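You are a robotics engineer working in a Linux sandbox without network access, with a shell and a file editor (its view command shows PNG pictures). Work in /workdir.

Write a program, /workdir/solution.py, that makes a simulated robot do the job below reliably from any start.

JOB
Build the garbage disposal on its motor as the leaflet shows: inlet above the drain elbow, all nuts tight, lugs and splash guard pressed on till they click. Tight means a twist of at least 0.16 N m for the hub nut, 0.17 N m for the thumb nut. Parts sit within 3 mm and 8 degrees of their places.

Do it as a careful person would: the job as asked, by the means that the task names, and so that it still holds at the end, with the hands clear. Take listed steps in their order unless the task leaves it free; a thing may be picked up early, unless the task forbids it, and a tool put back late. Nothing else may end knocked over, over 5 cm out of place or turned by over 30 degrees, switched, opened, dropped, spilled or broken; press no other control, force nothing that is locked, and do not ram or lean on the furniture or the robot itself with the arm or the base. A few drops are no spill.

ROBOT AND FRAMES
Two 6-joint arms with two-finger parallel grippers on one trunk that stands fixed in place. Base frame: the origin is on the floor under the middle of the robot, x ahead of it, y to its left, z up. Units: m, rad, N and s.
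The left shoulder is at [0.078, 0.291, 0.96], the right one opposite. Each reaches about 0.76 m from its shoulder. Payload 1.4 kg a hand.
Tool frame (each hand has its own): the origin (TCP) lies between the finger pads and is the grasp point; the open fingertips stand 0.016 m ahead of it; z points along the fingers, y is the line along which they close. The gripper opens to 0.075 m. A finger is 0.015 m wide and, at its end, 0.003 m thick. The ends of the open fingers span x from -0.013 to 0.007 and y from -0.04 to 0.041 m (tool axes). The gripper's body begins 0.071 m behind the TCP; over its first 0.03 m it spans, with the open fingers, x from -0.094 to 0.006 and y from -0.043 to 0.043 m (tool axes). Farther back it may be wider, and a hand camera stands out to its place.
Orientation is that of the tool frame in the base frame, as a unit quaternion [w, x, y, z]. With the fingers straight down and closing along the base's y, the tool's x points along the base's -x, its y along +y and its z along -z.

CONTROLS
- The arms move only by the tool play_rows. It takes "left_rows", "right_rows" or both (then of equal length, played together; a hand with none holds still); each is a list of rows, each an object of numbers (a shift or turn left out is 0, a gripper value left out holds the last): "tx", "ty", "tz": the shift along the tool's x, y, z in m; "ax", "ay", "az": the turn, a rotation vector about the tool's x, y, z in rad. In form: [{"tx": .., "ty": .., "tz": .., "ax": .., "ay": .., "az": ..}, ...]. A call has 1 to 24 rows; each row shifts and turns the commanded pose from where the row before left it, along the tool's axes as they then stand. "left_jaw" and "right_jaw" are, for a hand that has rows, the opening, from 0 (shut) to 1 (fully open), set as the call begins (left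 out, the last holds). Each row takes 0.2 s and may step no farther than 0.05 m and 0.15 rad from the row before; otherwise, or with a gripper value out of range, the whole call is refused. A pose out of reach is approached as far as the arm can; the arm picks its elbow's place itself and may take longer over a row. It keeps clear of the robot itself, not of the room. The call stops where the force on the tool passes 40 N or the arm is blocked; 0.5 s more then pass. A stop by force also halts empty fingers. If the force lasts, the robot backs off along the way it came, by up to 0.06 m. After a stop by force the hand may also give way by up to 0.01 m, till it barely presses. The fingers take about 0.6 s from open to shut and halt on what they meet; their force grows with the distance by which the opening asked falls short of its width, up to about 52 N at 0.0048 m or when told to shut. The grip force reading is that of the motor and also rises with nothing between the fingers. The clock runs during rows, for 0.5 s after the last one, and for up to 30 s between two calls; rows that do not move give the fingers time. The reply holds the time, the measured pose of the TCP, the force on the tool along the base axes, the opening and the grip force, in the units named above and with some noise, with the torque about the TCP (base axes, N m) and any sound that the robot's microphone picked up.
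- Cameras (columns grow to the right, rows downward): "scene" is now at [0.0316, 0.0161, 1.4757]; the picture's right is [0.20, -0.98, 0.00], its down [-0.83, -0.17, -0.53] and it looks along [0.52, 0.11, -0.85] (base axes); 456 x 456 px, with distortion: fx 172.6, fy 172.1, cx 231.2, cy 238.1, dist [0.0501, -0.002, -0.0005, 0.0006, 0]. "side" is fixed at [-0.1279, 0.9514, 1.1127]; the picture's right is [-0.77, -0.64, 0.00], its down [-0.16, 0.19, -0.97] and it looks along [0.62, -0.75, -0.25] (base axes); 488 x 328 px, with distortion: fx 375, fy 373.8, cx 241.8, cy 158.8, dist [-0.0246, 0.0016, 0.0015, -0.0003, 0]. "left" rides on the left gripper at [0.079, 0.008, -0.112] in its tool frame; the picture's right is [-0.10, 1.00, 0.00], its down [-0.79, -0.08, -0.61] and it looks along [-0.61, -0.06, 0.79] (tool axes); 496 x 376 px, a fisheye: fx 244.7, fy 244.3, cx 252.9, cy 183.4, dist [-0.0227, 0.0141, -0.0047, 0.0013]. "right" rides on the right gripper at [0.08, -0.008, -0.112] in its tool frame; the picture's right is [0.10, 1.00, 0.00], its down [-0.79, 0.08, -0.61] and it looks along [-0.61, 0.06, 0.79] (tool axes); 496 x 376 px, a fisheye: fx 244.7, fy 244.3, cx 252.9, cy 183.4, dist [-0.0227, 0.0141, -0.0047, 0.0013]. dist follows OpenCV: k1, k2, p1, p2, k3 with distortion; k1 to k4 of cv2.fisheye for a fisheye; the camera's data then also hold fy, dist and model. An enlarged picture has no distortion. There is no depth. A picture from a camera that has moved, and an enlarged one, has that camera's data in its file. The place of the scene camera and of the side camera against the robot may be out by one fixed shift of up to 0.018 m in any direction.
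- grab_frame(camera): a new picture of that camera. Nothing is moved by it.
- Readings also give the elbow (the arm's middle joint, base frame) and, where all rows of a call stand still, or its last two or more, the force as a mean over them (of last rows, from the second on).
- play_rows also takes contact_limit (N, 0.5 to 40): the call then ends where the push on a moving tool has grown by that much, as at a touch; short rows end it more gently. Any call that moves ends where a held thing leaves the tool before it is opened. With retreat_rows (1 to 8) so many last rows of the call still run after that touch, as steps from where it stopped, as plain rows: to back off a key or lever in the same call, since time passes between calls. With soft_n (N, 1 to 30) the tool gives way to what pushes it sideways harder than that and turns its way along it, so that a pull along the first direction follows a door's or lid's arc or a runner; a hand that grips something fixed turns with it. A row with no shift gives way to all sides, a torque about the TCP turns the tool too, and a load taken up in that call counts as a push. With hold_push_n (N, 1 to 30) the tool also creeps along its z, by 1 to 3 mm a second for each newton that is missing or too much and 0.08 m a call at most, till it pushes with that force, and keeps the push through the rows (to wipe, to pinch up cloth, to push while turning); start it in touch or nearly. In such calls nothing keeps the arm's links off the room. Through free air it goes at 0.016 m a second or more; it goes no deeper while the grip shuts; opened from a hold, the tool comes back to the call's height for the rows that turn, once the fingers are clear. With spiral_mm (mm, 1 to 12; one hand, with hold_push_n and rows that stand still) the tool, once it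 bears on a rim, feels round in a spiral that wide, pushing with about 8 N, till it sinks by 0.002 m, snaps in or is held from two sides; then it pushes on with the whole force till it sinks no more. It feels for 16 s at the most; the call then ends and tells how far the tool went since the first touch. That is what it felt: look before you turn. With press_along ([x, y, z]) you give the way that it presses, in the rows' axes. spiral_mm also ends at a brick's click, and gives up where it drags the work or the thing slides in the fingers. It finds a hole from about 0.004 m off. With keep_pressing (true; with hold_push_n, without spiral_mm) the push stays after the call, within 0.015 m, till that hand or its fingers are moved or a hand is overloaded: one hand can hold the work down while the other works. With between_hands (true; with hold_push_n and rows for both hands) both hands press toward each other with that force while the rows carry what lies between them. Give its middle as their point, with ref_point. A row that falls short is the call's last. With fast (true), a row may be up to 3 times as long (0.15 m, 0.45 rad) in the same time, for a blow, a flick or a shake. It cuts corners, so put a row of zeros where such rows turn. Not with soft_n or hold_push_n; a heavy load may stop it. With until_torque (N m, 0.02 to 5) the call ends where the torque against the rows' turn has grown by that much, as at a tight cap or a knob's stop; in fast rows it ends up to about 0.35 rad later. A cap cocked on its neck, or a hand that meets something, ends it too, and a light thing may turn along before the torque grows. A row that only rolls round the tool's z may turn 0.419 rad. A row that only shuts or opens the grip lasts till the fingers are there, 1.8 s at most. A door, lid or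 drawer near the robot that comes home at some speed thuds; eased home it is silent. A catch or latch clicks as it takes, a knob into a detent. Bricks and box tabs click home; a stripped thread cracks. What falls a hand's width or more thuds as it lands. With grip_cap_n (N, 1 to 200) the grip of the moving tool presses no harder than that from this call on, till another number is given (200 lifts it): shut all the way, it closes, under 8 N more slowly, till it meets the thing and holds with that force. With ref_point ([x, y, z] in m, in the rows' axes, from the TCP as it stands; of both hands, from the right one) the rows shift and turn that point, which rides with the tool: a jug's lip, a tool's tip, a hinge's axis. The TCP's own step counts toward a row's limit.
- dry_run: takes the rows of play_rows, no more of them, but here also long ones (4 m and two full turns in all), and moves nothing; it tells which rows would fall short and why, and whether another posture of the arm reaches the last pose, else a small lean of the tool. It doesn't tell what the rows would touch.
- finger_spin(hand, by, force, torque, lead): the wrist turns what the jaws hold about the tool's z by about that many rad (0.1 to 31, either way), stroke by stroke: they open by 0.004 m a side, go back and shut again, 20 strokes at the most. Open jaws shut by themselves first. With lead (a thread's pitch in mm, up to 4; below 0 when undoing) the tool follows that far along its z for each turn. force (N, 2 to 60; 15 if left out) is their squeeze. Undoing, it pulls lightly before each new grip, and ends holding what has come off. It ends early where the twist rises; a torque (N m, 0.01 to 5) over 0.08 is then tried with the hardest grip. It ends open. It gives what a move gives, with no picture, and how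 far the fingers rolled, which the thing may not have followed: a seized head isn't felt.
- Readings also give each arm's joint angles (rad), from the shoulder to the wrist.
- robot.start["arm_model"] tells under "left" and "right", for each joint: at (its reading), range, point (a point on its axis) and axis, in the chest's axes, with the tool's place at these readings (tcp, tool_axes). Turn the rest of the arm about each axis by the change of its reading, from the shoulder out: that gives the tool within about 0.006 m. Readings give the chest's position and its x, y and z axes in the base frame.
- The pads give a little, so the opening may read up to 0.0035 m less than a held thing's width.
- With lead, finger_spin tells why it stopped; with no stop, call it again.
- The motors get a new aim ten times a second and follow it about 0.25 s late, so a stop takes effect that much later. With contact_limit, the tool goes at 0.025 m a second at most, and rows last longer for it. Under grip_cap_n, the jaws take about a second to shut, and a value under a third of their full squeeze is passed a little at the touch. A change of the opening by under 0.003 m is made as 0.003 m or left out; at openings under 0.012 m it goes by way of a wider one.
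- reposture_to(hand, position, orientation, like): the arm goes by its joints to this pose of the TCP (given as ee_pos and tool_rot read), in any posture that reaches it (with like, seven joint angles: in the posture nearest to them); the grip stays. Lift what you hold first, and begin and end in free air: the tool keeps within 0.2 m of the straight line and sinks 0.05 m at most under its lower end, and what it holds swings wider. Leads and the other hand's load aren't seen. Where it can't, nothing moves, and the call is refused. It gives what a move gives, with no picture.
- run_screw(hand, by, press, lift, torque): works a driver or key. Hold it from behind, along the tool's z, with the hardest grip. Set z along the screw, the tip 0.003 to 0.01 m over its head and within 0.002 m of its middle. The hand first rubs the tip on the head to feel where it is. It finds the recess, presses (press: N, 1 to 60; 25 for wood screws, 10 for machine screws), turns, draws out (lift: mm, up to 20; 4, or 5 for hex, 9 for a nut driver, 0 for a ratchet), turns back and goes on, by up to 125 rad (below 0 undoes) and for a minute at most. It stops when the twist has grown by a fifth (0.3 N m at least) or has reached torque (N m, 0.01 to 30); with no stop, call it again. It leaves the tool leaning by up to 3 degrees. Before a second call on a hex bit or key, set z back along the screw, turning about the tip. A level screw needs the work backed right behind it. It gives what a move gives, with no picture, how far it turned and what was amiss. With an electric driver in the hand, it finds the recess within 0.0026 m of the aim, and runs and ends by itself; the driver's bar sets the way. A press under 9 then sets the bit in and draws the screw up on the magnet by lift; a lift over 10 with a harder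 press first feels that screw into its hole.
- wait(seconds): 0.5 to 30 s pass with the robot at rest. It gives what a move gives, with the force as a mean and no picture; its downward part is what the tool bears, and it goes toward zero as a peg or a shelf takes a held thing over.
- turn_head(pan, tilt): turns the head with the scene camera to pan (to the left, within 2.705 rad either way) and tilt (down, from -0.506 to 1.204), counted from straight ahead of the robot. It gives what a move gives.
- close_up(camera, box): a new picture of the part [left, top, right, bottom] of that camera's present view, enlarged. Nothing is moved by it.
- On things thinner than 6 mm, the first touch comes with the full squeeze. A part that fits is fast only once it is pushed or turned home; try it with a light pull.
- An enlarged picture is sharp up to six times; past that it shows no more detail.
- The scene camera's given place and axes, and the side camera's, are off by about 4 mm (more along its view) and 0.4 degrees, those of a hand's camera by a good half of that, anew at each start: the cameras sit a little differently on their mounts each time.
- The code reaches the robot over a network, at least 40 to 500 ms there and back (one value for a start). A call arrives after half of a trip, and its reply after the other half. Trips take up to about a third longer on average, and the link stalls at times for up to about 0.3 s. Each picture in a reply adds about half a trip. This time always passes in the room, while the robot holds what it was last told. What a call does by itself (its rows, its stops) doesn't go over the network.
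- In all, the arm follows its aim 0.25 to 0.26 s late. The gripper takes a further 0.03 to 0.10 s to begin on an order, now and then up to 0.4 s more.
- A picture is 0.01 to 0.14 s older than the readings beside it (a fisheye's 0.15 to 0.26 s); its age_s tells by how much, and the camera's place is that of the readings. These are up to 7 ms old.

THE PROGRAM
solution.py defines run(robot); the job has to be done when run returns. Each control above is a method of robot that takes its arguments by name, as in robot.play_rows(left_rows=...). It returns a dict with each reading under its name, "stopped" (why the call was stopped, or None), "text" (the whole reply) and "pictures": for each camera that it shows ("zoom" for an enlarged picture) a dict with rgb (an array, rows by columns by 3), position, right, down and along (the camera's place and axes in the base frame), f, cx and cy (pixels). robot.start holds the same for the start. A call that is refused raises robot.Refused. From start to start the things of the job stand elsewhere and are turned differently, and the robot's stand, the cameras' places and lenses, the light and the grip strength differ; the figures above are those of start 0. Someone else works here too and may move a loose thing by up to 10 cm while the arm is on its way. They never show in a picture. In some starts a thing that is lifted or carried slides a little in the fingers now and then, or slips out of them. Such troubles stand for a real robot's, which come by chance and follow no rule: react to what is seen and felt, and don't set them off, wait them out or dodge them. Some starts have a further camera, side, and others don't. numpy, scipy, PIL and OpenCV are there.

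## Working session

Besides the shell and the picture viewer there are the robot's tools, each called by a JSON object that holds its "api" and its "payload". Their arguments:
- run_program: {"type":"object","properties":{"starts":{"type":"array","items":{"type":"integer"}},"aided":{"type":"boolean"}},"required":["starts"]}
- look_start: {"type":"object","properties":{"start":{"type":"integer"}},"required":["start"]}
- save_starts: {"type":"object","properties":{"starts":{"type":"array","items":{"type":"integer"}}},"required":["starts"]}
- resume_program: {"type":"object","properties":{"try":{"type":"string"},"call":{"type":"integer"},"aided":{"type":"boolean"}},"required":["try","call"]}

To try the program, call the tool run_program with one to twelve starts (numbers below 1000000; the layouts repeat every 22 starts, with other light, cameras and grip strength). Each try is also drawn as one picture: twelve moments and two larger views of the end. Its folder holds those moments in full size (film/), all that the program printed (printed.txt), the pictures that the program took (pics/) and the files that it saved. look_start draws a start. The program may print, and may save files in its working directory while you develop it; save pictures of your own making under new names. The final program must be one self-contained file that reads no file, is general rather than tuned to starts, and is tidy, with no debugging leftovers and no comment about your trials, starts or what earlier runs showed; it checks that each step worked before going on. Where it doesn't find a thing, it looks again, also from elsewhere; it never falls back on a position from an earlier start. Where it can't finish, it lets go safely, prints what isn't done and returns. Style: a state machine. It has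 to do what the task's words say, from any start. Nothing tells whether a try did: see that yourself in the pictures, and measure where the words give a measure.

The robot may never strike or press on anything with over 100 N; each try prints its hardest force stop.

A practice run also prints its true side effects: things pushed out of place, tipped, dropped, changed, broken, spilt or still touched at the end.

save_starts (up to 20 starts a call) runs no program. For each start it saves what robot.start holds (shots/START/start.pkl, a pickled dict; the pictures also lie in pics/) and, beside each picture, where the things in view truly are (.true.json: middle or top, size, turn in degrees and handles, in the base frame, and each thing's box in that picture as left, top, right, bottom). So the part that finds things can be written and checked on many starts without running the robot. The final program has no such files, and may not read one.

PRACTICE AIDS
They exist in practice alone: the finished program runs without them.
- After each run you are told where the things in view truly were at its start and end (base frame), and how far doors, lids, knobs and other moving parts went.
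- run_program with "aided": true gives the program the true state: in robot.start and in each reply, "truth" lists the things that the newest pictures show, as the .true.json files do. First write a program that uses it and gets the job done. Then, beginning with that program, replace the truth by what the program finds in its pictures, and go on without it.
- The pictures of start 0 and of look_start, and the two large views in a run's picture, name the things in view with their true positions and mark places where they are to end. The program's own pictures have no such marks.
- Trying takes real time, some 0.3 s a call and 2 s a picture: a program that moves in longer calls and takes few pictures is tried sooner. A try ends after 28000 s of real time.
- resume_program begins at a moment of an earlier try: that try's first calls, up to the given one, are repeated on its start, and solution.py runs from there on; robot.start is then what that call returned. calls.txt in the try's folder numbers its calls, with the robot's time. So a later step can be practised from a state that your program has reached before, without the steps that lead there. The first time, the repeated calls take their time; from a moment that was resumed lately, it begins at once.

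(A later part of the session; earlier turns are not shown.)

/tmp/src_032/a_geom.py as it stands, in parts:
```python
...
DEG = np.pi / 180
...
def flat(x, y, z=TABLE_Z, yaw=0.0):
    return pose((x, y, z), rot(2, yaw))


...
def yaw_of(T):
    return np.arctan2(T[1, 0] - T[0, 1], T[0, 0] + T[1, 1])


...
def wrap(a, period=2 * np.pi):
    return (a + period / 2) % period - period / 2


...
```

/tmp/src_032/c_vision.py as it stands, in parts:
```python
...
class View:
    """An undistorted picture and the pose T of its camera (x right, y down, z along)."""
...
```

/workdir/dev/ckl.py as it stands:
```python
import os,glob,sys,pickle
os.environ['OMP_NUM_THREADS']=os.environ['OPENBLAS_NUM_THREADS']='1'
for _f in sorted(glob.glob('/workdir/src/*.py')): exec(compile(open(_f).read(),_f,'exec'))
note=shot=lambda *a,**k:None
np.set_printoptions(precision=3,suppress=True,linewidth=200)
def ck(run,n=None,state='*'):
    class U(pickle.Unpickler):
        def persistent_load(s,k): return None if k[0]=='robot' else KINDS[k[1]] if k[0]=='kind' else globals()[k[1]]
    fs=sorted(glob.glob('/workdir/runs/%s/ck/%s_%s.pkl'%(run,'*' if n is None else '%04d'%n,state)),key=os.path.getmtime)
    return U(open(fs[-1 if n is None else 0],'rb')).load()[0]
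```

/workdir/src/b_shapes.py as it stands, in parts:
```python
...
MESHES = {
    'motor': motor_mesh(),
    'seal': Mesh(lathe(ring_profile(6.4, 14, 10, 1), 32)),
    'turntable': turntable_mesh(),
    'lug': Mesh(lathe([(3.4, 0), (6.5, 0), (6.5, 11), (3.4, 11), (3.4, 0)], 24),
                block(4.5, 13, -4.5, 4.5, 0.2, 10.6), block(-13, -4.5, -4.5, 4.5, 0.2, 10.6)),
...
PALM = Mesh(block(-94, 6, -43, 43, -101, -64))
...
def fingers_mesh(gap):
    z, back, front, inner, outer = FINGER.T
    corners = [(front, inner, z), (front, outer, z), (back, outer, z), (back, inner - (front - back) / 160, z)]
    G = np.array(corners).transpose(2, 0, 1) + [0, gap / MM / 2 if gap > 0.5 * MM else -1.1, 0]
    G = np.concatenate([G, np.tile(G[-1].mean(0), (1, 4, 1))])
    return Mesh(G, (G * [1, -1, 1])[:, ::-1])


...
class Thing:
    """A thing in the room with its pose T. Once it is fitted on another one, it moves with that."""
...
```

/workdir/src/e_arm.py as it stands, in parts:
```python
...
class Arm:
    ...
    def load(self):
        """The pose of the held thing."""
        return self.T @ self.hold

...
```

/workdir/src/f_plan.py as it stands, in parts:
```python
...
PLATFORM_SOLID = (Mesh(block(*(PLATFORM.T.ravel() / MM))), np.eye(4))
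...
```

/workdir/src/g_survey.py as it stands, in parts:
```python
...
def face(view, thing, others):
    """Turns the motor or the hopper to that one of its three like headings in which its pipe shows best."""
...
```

{"api": "run_program", "payload": {"starts": [29,33,61,25], "aided": true}}

```text
start 29: the program ran to its end; ended at 1844 s after 1034 calls; force stops 1, the hardest at 40 N; side effects: none; picture: runs/039_start29/film.png
truly, at the start (base frame, m): disposal motor middle [0.545, 0.139, 0.823], turned -90.0 degrees; shaft seal middle [0.671, 0.159, 0.745], turned -37.0 degrees; turntable middle [0.603, -0.062, 0.748], turned -72.0 degrees; grind ring middle [0.393, 0.41, 0.756], turned -81.0 degrees; chamber gasket middle [0.446, 0.658, 0.744], turned 38.0 degrees; disposal hopper middle [0.678, 0.406, 0.782], turned -113.0 degrees; mounting ring middle [0.621, -0.272, 0.748], turned -137.0 degrees; disposal stopper middle [0.38, -0.055, 0.755], turned 114.0 degrees; swivel lug middle [0.361, 0.22, 0.745], turned 60.0 degrees; swivel lug middle [0.379, 0.034, 0.745], turned 123.0 degrees; hub nut middle [0.418, 0.128, 0.746], turned 174.0 degrees; thumb nut middle [0.371, 0.281, 0.754], turned -123.0 degrees; thumb nut middle [0.36, 0.117, 0.754], turned -140.0 degrees; thumb nut middle [0.329, -0.145, 0.754], turned 75.0 degrees; splash guard middle [0.44, -0.214, 0.75], turned 98.0 degrees
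truly, at the end (base frame, m): disposal motor middle [0.404, -0.026, 0.823], turned -67.0 degrees; shaft seal middle [0.4, -0.016, 0.871], turned -58.0 degrees; grind ring middle [0.399, -0.016, 0.882], turned -160.0 degrees; chamber gasket middle [0.398, -0.016, 0.884], turned -55.0 degrees; disposal hopper middle [0.395, -0.005, 0.931], turned -67.0 degrees; mounting ring middle [0.396, -0.015, 0.959], turned -97.0 degrees; disposal stopper middle [0.4, -0.016, 0.977], turned 112.0 degrees; swivel lug middle [0.379, -0.041, 0.886], turned 50.0 degrees; swivel lug middle [0.421, 0.01, 0.886], turned 52.0 degrees; hub nut middle [0.4, -0.016, 0.898], turned -145.0 degrees; thumb nut middle [0.363, 0.07, 0.909], turned 158.0 degrees; thumb nut middle [0.344, -0.092, 0.909], turned -111.0 degrees; thumb nut middle [0.493, -0.027, 0.909], turned 82.0 degrees; splash guard middle [0.399, -0.016, 0.969], turned 95.0 degrees
Setback: the lug is not where it was.
Setback: the left arm stopped in row 4 (left hand): the force on the tool passed its limit at 40 N (the readings are from after the stop); the commanded pose is now the measured one.
Setback: the fingers missed the motor.
Setback: the seal does not go onto its seat.
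The disposal is built.

start 33: the program ran to its end; ended at 1279 s after 725 calls; force stops 0; side effects: none; picture: runs/039_start33/film.png
truly, at the start (base frame, m): disposal motor middle [0.495, 0.297, 0.823], turned -91.0 degrees; shaft seal middle [0.341, 0.328, 0.745], turned 165.0 degrees; turntable middle [0.573, 0.07, 0.748], turned 11.0 degrees; grind ring middle [0.33, 0.515, 0.756], turned -168.0 degrees; chamber gasket middle [0.388, 0.721, 0.744], turned 6.0 degrees; disposal hopper middle [0.657, 0.59, 0.782], turned 7.0 degrees; mounting ring middle [0.592, -0.101, 0.748], turned -6.0 degrees; disposal stopper middle [0.443, 0.084, 0.755], turned -79.0 degrees; swivel lug middle [0.368, 0.274, 0.745], turned 146.0 degrees; swivel lug middle [0.644, 0.367, 0.745], turned -172.0 degrees; hub nut middle [0.276, 0.255, 0.746], turned -71.0 degrees; thumb nut middle [0.453, 0.494, 0.754], turned -81.0 degrees; thumb nut middle [0.325, 0.165, 0.754], turned 54.0 degrees; thumb nut middle [0.293, 0.404, 0.754], turned -45.0 degrees; splash guard middle [0.45, -0.141, 0.75], turned 174.0 degrees
truly, at the end (base frame, m): disposal motor middle [0.481, 0.244, 0.823], turned -61.0 degrees; shaft seal middle [0.475, 0.254, 0.871], turned 90.0 degrees; turntable middle [0.476, 0.254, 0.884], turned -1.0 degrees; grind ring middle [0.476, 0.253, 0.882], turned 147.0 degrees; chamber gasket middle [0.476, 0.253, 0.884], turned -72.0 degrees; disposal hopper middle [0.47, 0.263, 0.931], turned -61.0 degrees; mounting ring middle [0.478, 0.251, 0.959], turned 30.0 degrees; disposal stopper middle [0.477, 0.253, 0.977], turned -63.0 degrees; swivel lug middle [0.509, 0.253, 0.886], turned 179.0 degrees; swivel lug middle [0.443, 0.254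, 0.886], turned 179.0 degrees; hub nut middle [0.475, 0.254, 0.898], turned -23.0 degrees; thumb nut middle [0.569, 0.253, 0.909], turned 162.0 degrees; thumb nut middle [0.429, 0.335, 0.909], turned 56.0 degrees; thumb nut middle [0.427, 0.173, 0.909], turned -146.0 degrees; splash guard middle [0.476, 0.253, 0.969], turned -155.0 degrees
The disposal is built.

start 61: the program ran to its end; ended at 1505 s after 822 calls; force stops 0; side effects: none; picture: runs/039_start61/film.png
truly, at the start (base frame, m): disposal motor middle [0.492, -0.371, 0.823], turned -136.0 degrees; shaft seal middle [0.485, -0.188, 0.745], turned 15.0 degrees; turntable middle [0.357, -0.552, 0.748], turned -135.0 degrees; grind ring middle [0.573, -0.073, 0.756], turned -44.0 degrees; chamber gasket middle [0.716, 0.07, 0.744], turned -118.0 degrees; disposal hopper middle [0.765, -0.194, 0.782], turned -27.0 degrees; mounting ring middle [0.24, -0.673, 0.748], turned -139.0 degrees; disposal stopper middle [0.061, -0.483, 0.755], turned -149.0 degrees; swivel lug middle [0.47, -0.031, 0.745], turned -36.0 degrees; swivel lug middle [0.272, -0.294, 0.745], turned -89.0 degrees; hub nut middle [0.543, -0.17, 0.746], turned 91.0 degrees; thumb nut middle [0.317, -0.451, 0.754], turned -167.0 degrees; thumb nut middle [0.4, -0.232, 0.754], turned -78.0 degrees; thumb nut middle [0.346, -0.214, 0.754], turned -69.0 degrees; splash guard middle [0.159, -0.562, 0.75], turned -130.0 degrees; disposal leaflet middle [0.409, -0.793, 0.873], turned -143.0 degrees
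truly, at the end (base frame, m): disposal motor middle [0.492, -0.371, 0.823], turned -136.0 degrees; shaft seal middle [0.5, -0.363, 0.871], turned -17.0 degrees; turntable middle [0.5, -0.364, 0.884], turned 178.0 degrees; grind ring middle [0.499, -0.364, 0.882], turned -65.0 degrees; chamber gasket middle [0.499, -0.364, 0.884], turned -165.0 degrees; disposal hopper middle [0.488, -0.359, 0.931], turned -16.0 degrees; mounting ring middle [0.498, -0.365, 0.959], turned -45.0 degrees; disposal stopper middle [0.5, -0.363, 0.977], turned 17.0 degrees; swivel lug middle [0.533, -0.365, 0.886], turned -2.0 degrees; swivel lug middle [0.467, -0.362, 0.886], turned -3.0 degrees; thumb nut middle [0.409, -0.338, 0.909], turned -156.0 degrees; thumb nut middle [0.523, -0.454, 0.909], turned -107.0 degrees; thumb nut middle [0.567, -0.297, 0.909], turned -169.0 degrees; splash guard middle [0.499, -0.362, 0.969], turned -99.0 degrees
Setback: the stopper cannot be found.
Setback: the fingers missed the hopper.
The disposal is built.

start 25: the program ran to its end; ended at 1286 s after 761 calls; force stops 0; side effects: none; picture: runs/039_start25/film.png
truly, at the start (base frame, m): disposal motor middle [0.62, 0.079, 0.823], turned 20.0 degrees; shaft seal middle [0.363, 0.234, 0.745], turned 40.0 degrees; turntable middle [0.678, -0.168, 0.748], turned -48.0 degrees; grind ring middle [0.465, 0.293, 0.756], turned 4.0 degrees; chamber gasket middle [0.56, 0.591, 0.744], turned -93.0 degrees; disposal hopper middle [0.787, 0.366, 0.782], turned 137.0 degrees; mounting ring middle [0.653, -0.414, 0.748], turned 174.0 degrees; disposal stopper middle [0.513, -0.112, 0.755], turned -64.0 degrees; swivel lug middle [0.386, -0.181, 0.745], turned -11.0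 degrees; swivel lug middle [0.439, 0.042, 0.745], turned 59.0 degrees; hub nut middle [0.407, 0.182, 0.746], turned 146.0 degrees; thumb nut middle [0.419, -0.094, 0.754], turned -171.0 degrees; thumb nut middle [0.429, -0.286, 0.754], turned -56.0 degrees; thumb nut middle [0.362, -0.279, 0.754], turned -67.0 degrees; splash guard middle [0.522, -0.276, 0.75], turned -90.0 degrees
truly, at the end (base frame, m): disposal motor middle [0.425, 0.048, 0.823], turned 8.0 degrees; shaft seal middle [0.414, 0.047, 0.871], turned 21.0 degrees; grind ring middle [0.414, 0.047, 0.882], turned -33.0 degrees; chamber gasket middle [0.414, 0.046, 0.884], turned -167.0 degrees; disposal hopper middle [0.403, 0.044, 0.931], turned 8.0 degrees; mounting ring middle [0.414, 0.048, 0.959], turned -142.0 degrees; disposal stopper middle [0.415, 0.046, 0.977], turned -43.0 degrees; swivel lug middle [0.386, 0.028, 0.886], turned 33.0 degrees; swivel lug middle [0.441, 0.065, 0.886], turned 34.0 degrees; hub nut middle [0.414, 0.047, 0.898], turned 158.0 degrees; thumb nut middle [0.449, 0.134, 0.909], turned -174.0 degrees; thumb nut middle [0.321, 0.034, 0.909], turned -11.0 degrees; thumb nut middle [0.472, -0.027, 0.909], turned -47.0 degrees; splash guard middle [0.415, 0.046, 0.969], turned -50.0 degrees
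Setback: the lug is not where it was.
Setback: the fingers missed the hopper.
The disposal is built.
```

```bash
cd /workdir; grep -n "face\|cand motor\|cand hopper\| motor \|leaflet\|SETBACK\|survey" runs/039_start61/log.txt | cut -c1-200 | head -60
```

```text
6:5 4 leaflet 0.996 39 (360.9 -728.5 741.9 y-53 l0.2) 21 -0.0593 0.154
7:5 4 leaflet 0.967 29 (230.6 671.5 740.2 y46 l0.0) 9 -0.906 0.036
8:5 4 leaflet 0.744 70 (161.2 586.2 740.0 y36 l0.2) 45 -0.877 0.0154
9:5 4 leaflet 0.672 236 (467.3 -243.5 772.6 y-44 l1.0) 299 -0.148 0.297
10:14 4 face hopper -8.12 -26.4 9.46
11:14 4    cand hopper (782.7 -202.0 740.0 y-147 l0.0) 0.771 434 435 True -0.118 -0.0805 -0.136
12:14 4    cand hopper (408.0 -783.3 740.0 y122 l0.0) 0.354 422 423 False
13:14 4    cand hopper (504.4 -360.7 740.0 y85 l0.0) 0.327 476 477 False -0.378 -0.00552 -0.00666
14:14 4 face motor 0 3.2 -11
15:14 4    cand motor (363.5 -769.2 740.0 y50 l0.0) 0.423 307 309 False
16:14 4    cand motor (777.7 -196.3 740.0 y13 l0.0) 0.365 283 289 False -0.684 -0.0728 -0.132
17:14 4 face motor 0 -29 4.78
18:14 4    cand motor (561.6 -762.2 740.0 y147 l0.0) 0.431 311 310 False -1.18 -0.0493 -0.1
42:14 4 survey ['motor', 'turntable', 'splash guard', 'stopper']
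45:16 24 leaflet 0.984 134 (355.0 -713.9 748.7 y-52 l0.4) 253 -0.0859 0.267
57:25 24    cand motor (527.3 -1064.2 740.0 y0 l0.0) 0 0 102 False
58:25 24    cand motor (476.1 -1099.7 740.0 y0 l0.0) 0 0 63 False
59:25 24 face motor 72.2 -11 -24.4
60:25 24    cand motor (504.5 -367.5 740.0 y-136 l0.0) 0.804 523 524 True -0.224 -0.0654 -0.0947
63:25 24 survey ['splash guard', 'stopper']
184:108 173 SETBACK the stopper cannot be found
201:119 180 survey ['stopper']
535:394 678 SETBACK the fingers missed the hopper
545:408 688 face hopper -5.19 -20.6 7.33
546:408 688    cand hopper (782.2 -200.3 740.0 y-148 l0.0) 0.761 435 436 True -0.114 -0.0802 -0.136
547:408 688    cand hopper (438.1 -1080.0 740.0 y0 l0.0) 0 0 211 False
548:408 688    cand hopper (513.5 -1075.8 740.0 y0 l0.0) 0 0 210 False
549:408 688 survey []
```

View /workdir/runs/039_start61/film.png

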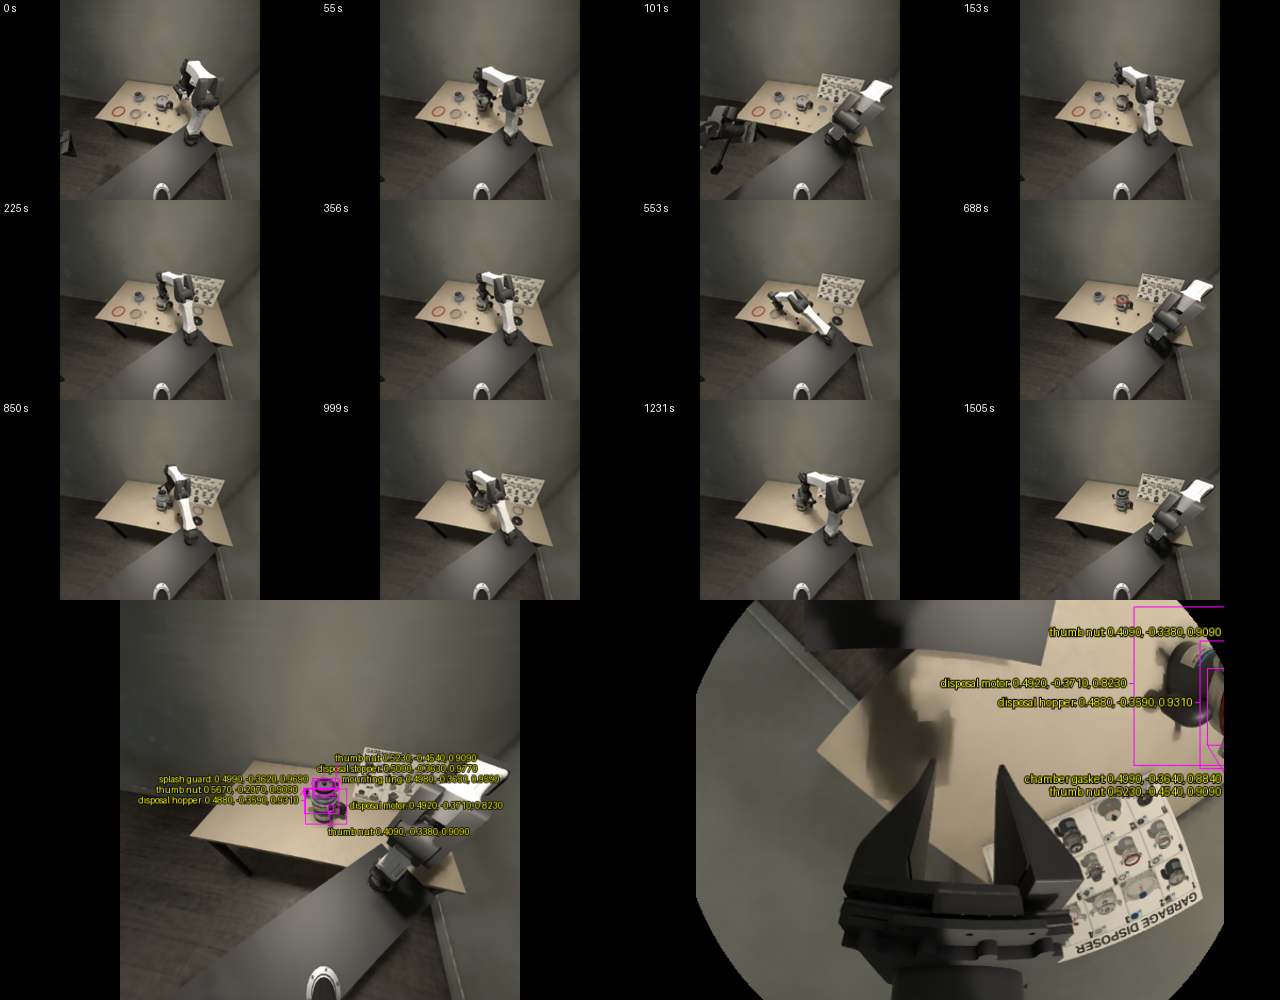

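```bash
cd /workdir; ls runs/039_start61/ov/*.jpg | grep -n "hopper\|survey" | sed 's/.*ov.//' | tr '\n' ' '; echo; sed -n 520,640p runs/039_start61/log.txt | grep -v cand | cut -c1-170 | head -90; cat m.sh
```

```text
0014_survey.jpg 0025_survey.jpg 0119_survey.jpg 0390_sighthopper.jpg 0408_survey.jpg 0412_sighthopper.jpg 0428_sighthopper.jpg 0431_sighthopper.jpg 0437_holdhopper.jpg 0440_holdhopper.jpg 0450_holdhopper.jpg 
383 657 hold gasket 0.693 737 1 [0.1 -0.0 0.1 | 0.2 0.1 0.5]
384 660   sink to 12 [-0.5 -0.5 13.8 | -0.1 -0.2 -0.1] [-8.7 0.0 -2.4]
386 662 == inspect gasket real 1597 cpu 122
387 662 assembly 0.708 368 [-0.4 -0.7 0.5 | 0.2 -0.6 -0.0]
387 662 part gasket 0.843 586 [-0.1 -0.1 0.1 | -0.3 0.4 -1.7]
387 662 == choose gasket real 1599 cpu 123
387 662 == plan hopper real 1599 cpu 123
387 662 plan hopper None None
387 662 == pull hopper real 1599 cpu 123
388 667 travel right 14 (693.1 -160.1 792.4 y13 l136.0) [-2.6 0.2 -8.7 | 0.0 0.9 0.1]
390 667 sight hopper 0.717 360 [-0.7 1.8 0.4 | 0.0 -0.1 0.3]
391 670    arrive [0.9 0.6 4.7 | -0.3 -0.7 0.0]
392 672    arrive [-0.5 -0.3 -1.9 | -0.0 -0.2 -0.3]
393 674 at grasp [0.2 -0.5 2.5 | 0.1 -0.2 0.3]
394 678 gap 0 [2.0 0.3 5.8 | 0.1 -0.3 0.3]
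394 678 SETBACK the fingers missed the hopper
394 678 == recover hopper real 1621 cpu 124
396 681 == review hopper real 1624 cpu 124
398 688 travel right 23 (94.1 -486.9 1001.5 y12 l177.4) [-0.5 4.9 -0.2 | 0.1 -0.1 -0.3]
408 688 still there thumb nut 0.743 181
408 688 still there thumb nut 0.767 195
408 688 still there mounting ring 0 0
408 688 still there thumb nut 0.718 203
408 688 still there splash guard 0 0
408 688 still there stopper 0 0
408 688 face hopper -5.19 -20.6 7.33
408 688 survey []
408 688 == choose hopper real 1651 cpu 130
408 688 == plan hopper real 1651 cpu 130
408 688 plan hopper None None
408 688 == pull hopper real 1651 cpu 130
410 705 travel right 23 (694.6 -156.1 791.6 y-8 l130.0) [1.4 3.8 0.7 | 0.1 -0.6 -0.4]
412 705 sight hopper 0.742 349 [-0.9 1.5 0.8 | 0.0 -0.2 0.0]
413 708    arrive [0.5 0.2 1.9 | 0.0 -0.1 0.2]
414 710 at grasp [-0.1 -0.1 0.2 | -0.3 -0.1 -0.0]
415 713 gap 0.022 [1.3 -0.0 0.7 | -0.0 -0.4 -0.0]
416 714   leg 1 1 0.00352 [-0.5 1.4 1.0 | -0.0 0.3 0.1] [-3.7 -1.7 -0.7]
417 716   leg 0.898 1 0.00528 [3.3 -0.7 0.8 | 0.1 -0.6 -0.5] [13.8 3.8 -5.1]
418 717   leg 1.34 1 0.00604 [1.9 -1.6 0.4 | 0.2 -0.4 -0.6] [5.6 1.5 -1.8]
419 719   leg 1.63 1 0.00576 [1.3 -0.2 -0.2 | -0.0 -0.2 -0.5] [3.1 -0.3 -0.6]
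420 720   leg 1.8 1 0.00669 [1.7 0.5 -0.2 | 0.0 -0.1 -0.3] [2.7 0.3 0.5]
421 722   leg 2.01 1 0.00907 [2.2 -0.6 0.1 | -0.0 -0.1 -0.0] [10.1 3.6 -0.4]
422 723   leg 2.31 1 0.00983 [2.1 1.4 -1.0 | 0.0 -0.1 0.2] [3.3 0.6 -0.1]
423 725   leg 2.53 1 0.00985 [0.9 2.4 -1.5 | 0.1 -0.1 0.1] [-0.3 -1.9 2.0]
424 726   leg 2.58 1 0.0104 [0.9 2.6 -0.9 | 0.1 -0.0 0.4] [3.7 1.1 0.5]
424 726 drawn [-0.1 4.7 0.0 | 0.0 0.0 0.4] [3.7 1.1 0.5]
428 729 sight hopper 0.769 340 [7.1 -6.2 0.7 | -0.0 -0.1 -2.5]
428 729 == choose hopper real 1724 cpu 131
428 729 == plan hopper real 1724 cpu 131
428 729 plan hopper 3.43 right 30 3.4 True
428 729 == fetch hopper real 1724 cpu 131
429 734 travel right 14 (640.1 -195.2 866.4 y-4 l150.0) [1.0 -0.5 -3.0 | 0.1 0.2 0.1]
431 734 sight hopper 0.719 445 [-0.2 0.7 0.5 | -0.1 -0.1 0.2]
432 737    arrive [-1.2 -1.4 -5.3 | -0.1 0.5 -0.3]
433 739    arrive [-0.9 0.2 -1.9 | -0.2 0.1 0.1]
434 741 at grasp [-0.5 -0.0 0.4 | -0.2 0.1 0.1]
435 743 gap 0.0033 [0.4 0.2 0.7 | -0.0 -0.1 0.1]
437 744 hold hopper 0.786 419 1 [1.4 -0.2 -0.7 | -1.2 0.2 -2.1]
438 749 travel right 14 (499.8 -409.0 1006.1 y-1 l149.7) [3.3 2.5 3.7 | -0.1 -1.7 0.3]
439 749 self right 0 0 [0.0 0.0 0.0 | 0.0 0.0 0.0]
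440 749 hold hopper 0.784 411 1 [-0.0 -0.2 -0.0 | 0.1 -0.1 0.1]
440 749 == insert hopper real 1763 cpu 132
441 749 assembly 0.719 96 [0.2 0.2 1.6 | 0.4 -0.7 -0.1]
441 749 miss [5.9 2.8 -5.7 | 0.3 -2.3 -1.9]
443 752 assembly 0.752 96 [0.4 0.7 0.7 | 0.3 -0.5 -0.1]
443 752 miss [5.9 0.6 2.3 | -0.0 -1.3 0.0]
445 755 assembly 0.698 98 [0.2 1.0 1.0 | -0.2 -1.1 -0.3]
445 755 miss [0.2 0.1 2.5 | -0.7 -0.8 -0.4]
447 758 assembly 0.684 98 [0.5 0.6 0.1 | -0.2 -0.9 -0.2]
447 758 miss [1.2 -0.4 0.7 | 0.1 -0.1 0.2]
449 760 assembly 0.704 99 [0.7 0.3 -0.1 | -0.1 -0.9 -0.1]
449 760 miss [-0.3 -0.3 -1.0 | 0.2 0.1 0.3]
450 760 hold hopper 0.79 412 1 [-0.3 -0.1 -0.0 | -0.0 -0.2 0.1]
451 764   sink to 6 [0.1 0.8 8.1 | -0.0 -0.0 0.2] [0.8 -0.6 -0.4]
452 766   sink to -5 [0.1 0.2 0.9 | -0.0 -0.2 0.1] [3.7 -2.4 1.9]
454 768 == inspect hopper real 1812 cpu 134
455 768 assembly 0.664 65 [-1.1 0.7 0.7 | 0.3 -0.7 0.5]
455 768 part hopper 0.737 412 [0.2 0.3 -0.0 | -0.1 0.7 -0.3]
455 768 == choose hopper real 1814 cpu 135
455 768 == plan thumb nut real 1814 cpu 135
455 768 plan thumb nut 0.434 right 22 0.4 True
455 768 == fetch thumb nut real 1815 cpu 135
456 774 travel right 14 (399.9 -236.5 810.5 y12 l158.0) [-2.8 0.5 -8.5 | -0.2 1.5 0.0]
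457 774 self right 0.659 150 [0.5 -0.4 0.8 | 0.6 0.6 0.4]
458 774 sight thumb nut 0.649 458 [-0.1 -0.1 0.0 | -0.0 -0.0 0.2]
459 778    arrive [4.8 -0.0 7.3 | 0.0 -1.7 0.2]
460 780    arrive [0.7 -0.3 1.3 | 0.1 -0.4 0.1]
461 782 at grasp [0.2 0.1 0.4 | 0.0 0.1 0.1]
462 783 gap 0.0238 [0.2 -0.1 0.4 | 0.0 0.1 0.1]
464 785 hold thumb nut 0.625 405 1 [-0.3 0.2 -0.0 | -0.4 -0.1 -0.2]
#!/bin/bash
# m.sh COLS SIZE RUN:CALL ... -> view/a.jpg
cd /workdir; python3 - "$@" <<'P'
import sys,glob,cv2,numpy as np
c,S=int(sys.argv[1]),int(sys.argv[2]);ims=[];run=None
for a in sys.argv[3:]:
    if ':' in a: run,a=a.split(':')
    r,s=run.split('_')
    for f in sorted(glob.glob(f'runs/{r}_start{s}/ov/{int(a):04d}_*.jpg')):
        im=cv2.imread(f);k=S/max(im.shape[:2]);im=cv2.resize(im,None,fx=k,fy=k,interpolation=cv2.INTER_AREA if k<1 else cv2.INTER_CUBIC)
        o=np.zeros((S,S,3),np.uint8);o[:im.shape[0],:im.shape[1]]=im[:S,:S];cv2.putText(o,s+' '+f.split('/')[-1][:-4],(3,15),0,.5,(0,255,255),1);ims.append(o)
ims+=[0*ims[0]]*(-len(ims)%c)
cv2.imwrite('view/a.jpg',np.vstack([np.hstack(ims[i:i+c]) for i in range(0,len(ims),c)]))
P
```

```bash
cd /workdir; ./m.sh 4 400 039_61:14 390 412 428 431 437 449 455
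```

```text
(no output)
```

View /workdir/view/a.jpg

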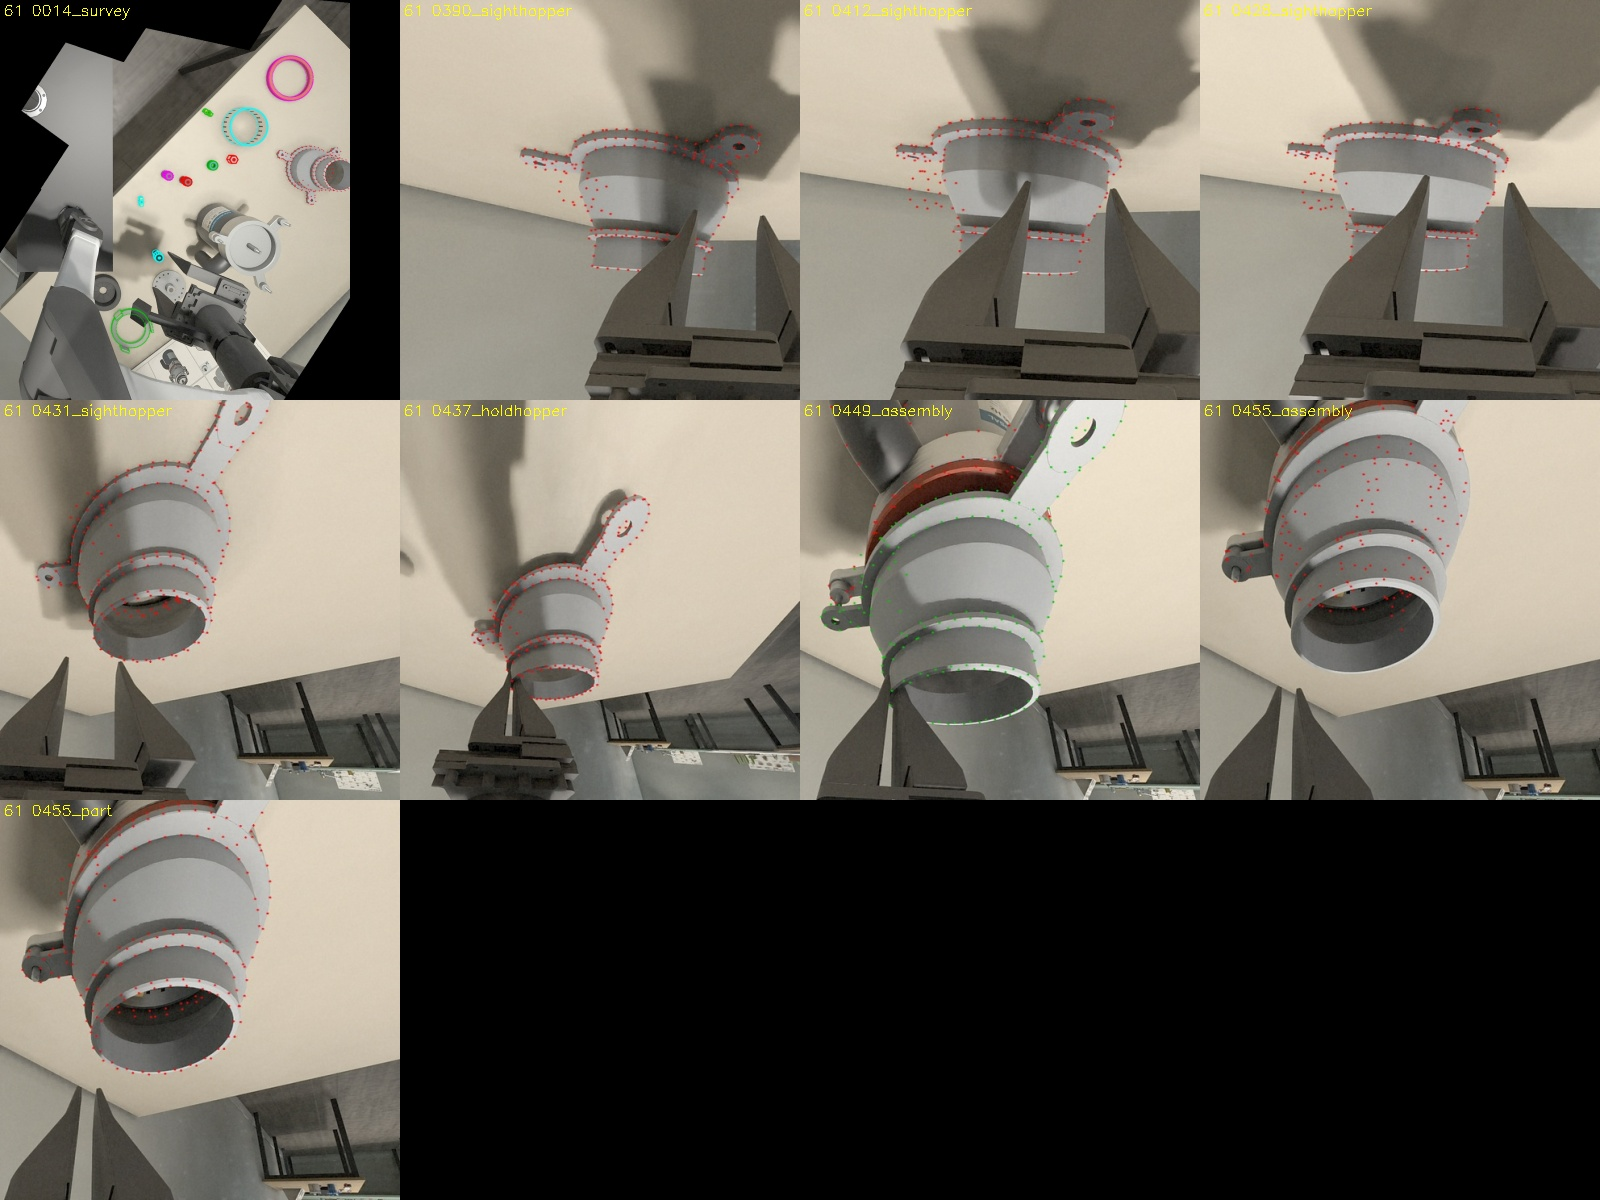

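```bash
cd /workdir; cat > dev/t_face.py <<'EOF'
exec(open('/workdir/dev/ckl.py').read())
KIND = {'disposal motor': 'motor','disposal hopper': 'hopper'}
def solids(o): return [((MESHES[k] if k in MESHES else PALM if k=='palm' else PLATFORM_SOLID[0]) if isinstance(k,str) else fingers_mesh(k),T) for k,T in o]
G=[]
note=lambda *a: G.append(a)
for f in sorted(glob.glob('/workdir/runs/03[2-9]*/ov/*_sighthopper.pkl')+glob.glob('/workdir/runs/03[2-9]*/ov/*_sightmotor.pkl')+glob.glob('/workdir/runs/03[2-9]*/ov/*_holdhopper.pkl')):
    d=pickle.load(open(f,'rb')); name=d['tag'].split()[1]
    tr=[t for t in d['truth'] or [] if KIND.get(t['name'])==name]
    if not tr: continue
    T=d['items'][0]; k=round(wrap(np.radians(tr[0]['yaw'])-yaw_of(T))/(120*DEG))
    th=Thing(name,T@flat(0,0,0,k*120*DEG)); v=View(d['rgb'],d['T'],d['f'],*d['c'])
    face(v,th,solids(d['others']))
    print(f[14:].replace('/ov',''),k,np.round(G[-1][2:],0))
EOF
python3 dev/t_face.py; grep -h "face" runs/03[2-9]*/log.txt | cut -c1-60 | awk '{print $4,$5,$6,$7}' | tr '\n' ';'
```

```text
032_start1/0063_sightmotor.pkl 0 [ 79.   0. -45.]
032_start1/0078_sightmotor.pkl 0 [ 79.   0. -46.]
032_start1/0399_sighthopper.pkl 0 [ 32.  -4. -34.]
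032_start1/0407_holdhopper.pkl 0 [ 28.   0. -33.]
032_start1/0416_holdhopper.pkl 0 [ 35.   0. -34.]
032_start1/0423_sighthopper.pkl 0 [ 40.  -1. -38.]
032_start1/0436_sighthopper.pkl 0 [ 30. -14. -20.]
032_start1/0443_holdhopper.pkl 0 [30.  2.  8.]
032_start1/0451_holdhopper.pkl 0 [29.  1. 13.]
032_start14/0052_sightmotor.pkl 0 [  0. -37. -36.]
032_start14/0065_sightmotor.pkl 0 [  0. -36. -34.]
032_start14/0306_sighthopper.pkl 0 [ 33.  -6. -19.]
032_start14/0314_holdhopper.pkl 0 [ 24.  -4. -33.]
032_start14/0320_holdhopper.pkl 0 [ 32.  -1. -34.]
032_start15/0290_sighthopper.pkl 0 [ 27.  -4. -29.]
032_start15/0298_holdhopper.pkl 0 [ 28.  -7. -38.]
032_start15/0304_holdhopper.pkl 0 [ 30.  -8. -37.]
032_start3/0108_sightmotor.pkl 0 [  0. -57. -50.]
032_start3/0133_sightmotor.pkl 0 [  0. -58. -55.]
032_start3/0151_sightmotor.pkl 0 [  0. -35. -47.]
035_start24/0042_sightmotor.pkl 0 [ 80.   0. -54.]
035_start24/0055_sightmotor.pkl 0 [ 79.   0. -54.]
035_start24/0060_sightmotor.pkl 0 [ 80.   0. -54.]
035_start24/0073_sightmotor.pkl 0 [ 79.   0. -54.]
035_start24/0409_sighthopper.pkl 0 [  6. -37. -23.]
035_start24/0418_holdhopper.pkl 0 [  0. -30. -22.]
035_start24/0421_holdhopper.pkl 0 [  0. -17. -21.]
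035_start24/0429_sighthopper.pkl 0 [  7. -26. -24.]
035_start24/0432_sighthopper.pkl 0 [ 22.   0. -26.]
035_start24/0438_holdhopper.pkl 0 [ 19.  -2. -21.]
035_start24/0442_holdhopper.pkl 0 [ 20.  -7. -16.]
035_start24/0456_holdhopper.pkl 0 [ 15.  -8. -10.]
035_start28/0078_sightmotor.pkl 0 [115.   0. -15.]
035_start28/0100_sightmotor.pkl 0 [ 11.   0. -18.]
035_start28/0347_sighthopper.pkl 0 [  0.  -9. -27.]
035_start28/0364_sighthopper.pkl 0 [  0.  -8. -26.]
035_start28/0367_sighthopper.pkl 0 [ -4.  -5. -45.]
035_start28/0373_holdhopper.pkl 0 [  0. -17. -17.]
035_start28/0376_holdhopper.pkl 0 [  0. -19. -13.]
035_start28/0383_sighthopper.pkl 0 [ -3. -20. -60.]
035_start28/0386_sighthopper.pkl 0 [ 32.  -2. -26.]
035_start28/0392_holdhopper.pkl 0 [ 45.  -4. -22.]
035_start28/0396_holdhopper.pkl 0 [45. -6. -0.]
035_start28/0406_holdhopper.pkl 0 [45. -2. -3.]
035_start3/0070_sightmotor.pkl 0 [  0. -57. -54.]
035_start3/0088_sightmotor.pkl 0 [  0. -45. -46.]
035_start3/0439_sighthopper.pkl 0 [ 20. -21.   0.]
039_start25/0076_sightmotor.pkl 0 [  0. -54. -49.]
039_start25/0094_sightmotor.pkl 0 [  0. -45. -45.]
039_start25/0353_sighthopper.pkl 0 [ 16. -19.   0.]
039_start25/0377_sighthopper.pkl 0 [ 14. -20.   0.]
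039_start25/0394_sighthopper.pkl 0 [ 17. -19.   0.]
039_start25/0397_sighthopper.pkl 0 [ 25. -36.  -5.]
039_start25/0403_holdhopper.pkl 0 [ 28. -24.  -3.]
039_start25/0407_holdhopper.pkl 0 [ 16. -19.  -2.]
039_start25/0417_holdhopper.pkl 0 [17. -8. -2.]
039_start29/0167_sightmotor.pkl 0 [-26.   0. -55.]
039_start29/0195_sightmotor.pkl 0 [ 85.   0. -52.]
039_start29/0216_sightmotor.pkl 0 [ 85.   0. -21.]
039_start29/0624_sighthopper.pkl 0 [ 30.  -4. -38.]
039_start29/0631_holdhopper.pkl 0 [ 22.   0. -19.]
039_start29/0634_holdhopper.pkl 0 [ 28.   0. -26.]
039_start29/0642_sighthopper.pkl 0 [ 27.  -6. -43.]
039_start29/0645_sighthopper.pkl 0 [  4. -20. -40.]
039_start29/0651_holdhopper.pkl 0 [ 0. -4. -8.]
039_start29/0654_holdhopper.pkl 0 [ 0. -1. -3.]
039_start29/0668_holdhopper.pkl 0 [2. 0. 5.]
039_start33/0062_sightmotor.pkl 0 [ 78.   0. -52.]
039_start33/0075_sightmotor.pkl 0 [ 79.   0. -47.]
039_start33/0334_sighthopper.pkl 0 [ -0. -15. -39.]
039_start33/0340_holdhopper.pkl 0 [  0. -21. -20.]
039_start33/0343_holdhopper.pkl 0 [  0. -20. -19.]
039_start33/0351_sighthopper.pkl 0 [  0. -18. -51.]
039_start33/0354_sighthopper.pkl 0 [ 13. -28. -21.]
039_start33/0361_holdhopper.pkl 0 [ -2. -28. -18.]
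039_start33/0364_holdhopper.pkl 0 [ -4. -26.  11.]
039_start33/0374_holdhopper.pkl 0 [ -3. -25.   8.]
039_start61/0390_sighthopper.pkl 1 [  0. -12. -31.]
039_start61/0412_sighthopper.pkl 1 [  0.  -5. -25.]
039_start61/0428_sighthopper.pkl 1 [  0.  -4. -21.]
039_start61/0431_sighthopper.pkl 1 [ -2. -29.  -6.]
039_start61/0437_holdhopper.pkl 1 [ -1. -32.  -4.]
039_start61/0440_holdhopper.pkl 1 [ -1. -31.  -8.]
039_start61/0450_holdhopper.pkl 1 [ -2. -30.   4.]
hopper 33.5 -21.3 -10.1;motor 70.5 -13.8 -21.2;hopper 30.1 -9.03 -7.28;motor 10.8 0 0;motor 60.6 -11.5 -39.4;motor 70.7 -14.1 -17.7;hopper 25.6 -0.902 -20.5;hopper 27.2 0.0424 -20.7;hopper 27.9 -0.21 -7.28;motor 17.3 -36.6 -40.7;hopper 31.5 -3.06 -8.45;motor -15.7 0 0;motor 65.3 -10.7 -41.2;motor 14.9 0 0;motor 66 -9.78 -42.1;hopper 29.2 -20.1 -26.5;hopper 0 -28.9 -18.5;motor 0 -30.8 -9.73;motor 73.1 -33.7 -18.5;hopper 28.1 -0.0154 -7.29;motor 17.2 -34.8 -40.9;motor 21.4 -14.7 0;hopper 0 22.8 -3.67;hopper 23.6 -4.89 0;hopper 0 0 -27.8;motor 0 -19.2 -14;hopper 0 0 -23.5;motor 0 -21.1 0;motor 34.3 1.35 -8.01;hopper 0 -6.11 0;hopper 0 0.247 -4.17;hopper 0 -3.54 0;hopper 0 1.78 1.16;hopper 0 0 -18.5;hopper 0 -1.1 -18.4;hopper 0 -1.26 -18.5;hopper 0 -1.1 -18.4;motor 0 -40.6 -10.6;hopper 0 0 5.74;hopper 0 0 -23.8;motor 0 11.1 0;motor 34 1.85 -8.3;hopper 0 -4.47 0;hopper 0 -26.9 0;hopper 0 -20.6 0;motor 0 0 -7.95;hopper 0 0 -19;motor 0 0 -38.2;hopper 0 -0.432 -20;hopper 0 -0.692 -20.1;hopper 0 -0.426 -20;motor 1.19 -21.9 0;motor 20.7 -20.3 0;hopper 20.5 1.05 16.8;hopper 0 3.81 -5.42;hopper 3.82 -6.3 0;motor 0 2.53 0;motor 33.1 1.07 -8.62;motor 0 0 -8.36;motor 0 -15.2 -43.8;motor -5.79 0 1.09;motor 0 -1.74 -11.8;motor 0 0 -7.11;motor 0 -10 0;motor 21.1 -16.8 0;motor 0 0 14.4;motor 33.6 0 12.1;motor 0 0 4.25;motor 0 4.59 -23.4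;motor 0 -4.29 -13.1;motor 0 5.05 -33.7;motor 6.22 0 -12.7;hopper 31.1 3.39 -10.2;motor 17.1 -23.8 -37.7;motor 19.9 0 0;hopper 25.4 2.74 -10.3;hopper 25.7 2.31 -10.3;hopper -7.54 -24.5 31.1;motor 69.5 -11.2 -29.8;motor 69.8 -14.9 -17.1;hopper 19 -27.4 -10.8;motor 65.7 -9.43 -38.5;hopper -8.12 -26.4 9.46;motor 0 3.2 -11;motor 0 -29 4.78;motor 72.2 -11 -24.4;hopper -5.19 -20.6 7.33;
```

```bash
cd /workdir; cat sb.sh; ./sb.sh 039_start29 14 4 | cut -c1-190
```

```text
#!/bin/bash
# sb.sh RUN [before] : context of setbacks
cd /workdir; grep -v -e ' cand ' -e ' face ' -e ' comb ' -e 'still there' runs/$1/log.txt | grep -B${2:-6} -m${3:-9} SETBACK | cut -c1-140
68 101 gap 0.0204 [-0.9 0.8 1.2 | 0.1 0.0 -0.0]
70 102 hold stopper 0.731 667 1 [0.0 -0.2 0.0 | 0.6 0.0 1.3]
71 106 travel right 8 (551.2 -171.0 804.5 y17 l165.0) [-0.3 -0.1 -2.2 | -0.2 -0.5 -0.0]
72 106 self right 0.688 518 [1.2 1.3 1.7 | 0.2 0.1 -0.0]
73 106 hold stopper 0.726 667 1 [-0.0 -0.0 0.1 | 0.5 0.0 1.6]
74 110    arrive [-1.0 0.3 -1.9 | 0.0 0.5 -0.2]
78 114 sight stopper 0.843 744 [-0.4 0.7 1.1 | 0.2 0.1 -1.4]
78 114 == choose seal real 283 cpu 41
78 114 == make_room seal real 283 cpu 41
78 114 tow right 126 (546.2 149.2 740.0 y-90 l0.0) (404.1 -20.4 740.0 y-64 l0.0) ['lug', 'hub nut']
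78 114 == move_aside seal real 285 cpu 43
79 120 travel right 12 (377.4 30.7 793.3 y33 l165.0) [-2.7 0.7 -7.4 | -0.4 0.4 -0.1]
80 120 self right 0.678 245 [-0.1 -0.7 0.0 | 0.0 -0.0 -0.1]
81 120 sight lug 0.0517 518 [-1.8 11.4 1.5 | 0.5 0.2 0.5]
81 120 SETBACK the lug is not where it was
--
115 172 == make_room seal real 413 cpu 53
115 172 tow right 126 (546.2 149.2 740.0 y-90 l0.0) (404.1 -20.4 740.0 y-64 l0.0) ['hub nut']
115 172 == move_aside seal real 414 cpu 54
116 176 travel right 11 (203.3 -413.6 1003.6 y-88 l176.1) [-5.4 0.7 1.4 | 0.0 0.6 -0.0]
118 183 travel left 24 (415.5 132.6 794.9 y-60 l142.0) [3.2 -0.9 -0.3 | -0.2 -0.4 -0.6]
119 183 self left 0.672 253 [-3.3 -0.8 -3.0 | 0.1 -0.1 -0.1]
120 183 sight hub nut 0.843 646 [0.2 1.2 1.5 | -0.1 0.3 -5.7]
121 187    arrive [0.2 -0.1 7.6 | -0.6 -0.5 -0.2]
122 189    arrive [0.7 -0.6 7.3 | -1.2 -0.2 -0.7]
123 191    arrive [1.7 -1.5 7.0 | -1.1 -0.7 -0.8]
124 193    arrive [4.2 -4.0 5.8 | -1.3 -1.3 -0.8]
125 195 at grasp [15.8 -12.3 14.7 | -2.8 -4.2 -2.2]
126 197    arrive [17.6 -11.5 13.6 | -2.5 -4.7 -2.2]
127 198 STOPPED stopped in row 4 (left hand): the force on the tool passed its limit at 40 N (the readings are from after the stop); the com
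127 198 SETBACK the left arm stopped in row 4 (left hand): the force on the tool passed its limit at 40 N (the readings are from after the s
--
163 250 tow right 126 (546.2 149.2 740.0 y-90 l0.0) (404.1 -20.4 740.0 y-64 l0.0) []
163 250 == pull seal real 585 cpu 63
164 256 travel left 19 (61.7 488.7 1003.2 y114 l174.0) [-2.0 12.4 -14.9 | 0.3 1.1 -0.1]
165 261 travel right 17 (464.4 101.4 946.9 y30 l142.0) [-6.9 1.8 -2.7 | 0.2 0.3 0.1]
166 261 self right 0.539 369 [2.3 7.3 1.5 | -0.5 0.3 0.4]
167 261 sight motor 0.52 510 [-2.1 -5.2 0.1 | 0.4 0.0 -0.4]
168 265    arrive [5.0 0.0 0.3 | -0.3 -0.4 -0.0]
169 267    arrive [-0.1 -0.8 -4.4 | -0.3 0.1 0.1]
170 269    arrive [1.3 -1.0 2.0 | 0.1 -0.1 -0.2]
171 271    arrive [-0.6 1.2 0.3 | 0.1 -0.1 0.2]
172 273 at grasp [8.9 10.1 23.4 | 3.2 -3.1 -0.0]
173 275    arrive [10.5 10.3 21.1 | 3.0 -3.3 -0.1]
174 277    arrive [11.1 9.4 19.8 | 2.7 -3.3 -0.1]
175 279 gap 0 [7.3 1.4 13.6 | 1.0 -2.0 -0.5]
175 279 SETBACK the fingers missed the motor
--
303 472   sink to 14 [-0.2 0.7 24.7 | -0.6 -0.4 0.2] [-2.8 3.2 4.4]
304 474   sink to 11 [-0.3 0.2 24.4 | -0.8 -0.9 0.1] [-3.3 4.0 6.4]
306 476 hold seal 0.857 434 1 [-1.0 0.1 1.3 | -1.1 0.5 -0.6]
307 476 assembly 0.681 349 [-1.1 0.8 1.8 | 0.0 0.8 0.0]
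307 476 miss [-1.2 0.3 0.9 | -0.4 -0.3 0.0]
309 479 assembly 0.685 352 [-1.0 0.5 1.5 | -0.0 0.7 -0.2]
309 479 miss [0.5 -1.3 0.8 | 0.1 -0.2 -0.0]
311 482 assembly 0.667 352 [-1.4 0.2 1.6 | 0.0 0.6 -0.0]
311 482 miss [0.4 -0.3 0.6 | -0.0 -0.2 -0.0]
312 482 hold seal 0.858 442 1 [0.2 -0.6 -0.2 | -0.2 0.2 -0.3]
313 485   sink to 26 [1.1 -1.5 31.7 | -0.4 -0.3 0.0] [0.2 -0.4 2.3]
314 487   sink to 14 [2.1 -1.6 25.2 | -0.6 -0.7 0.2] [-2.7 2.3 6.0]
315 489   sink to 11 [2.1 -1.8 25.0 | -1.1 -1.4 0.2] [-3.0 2.5 5.6]
317 491 hold seal 0.848 447 1 [0.0 0.6 -0.2 | -2.5 1.1 -1.6]
317 491 SETBACK the seal does not go onto its seat
```

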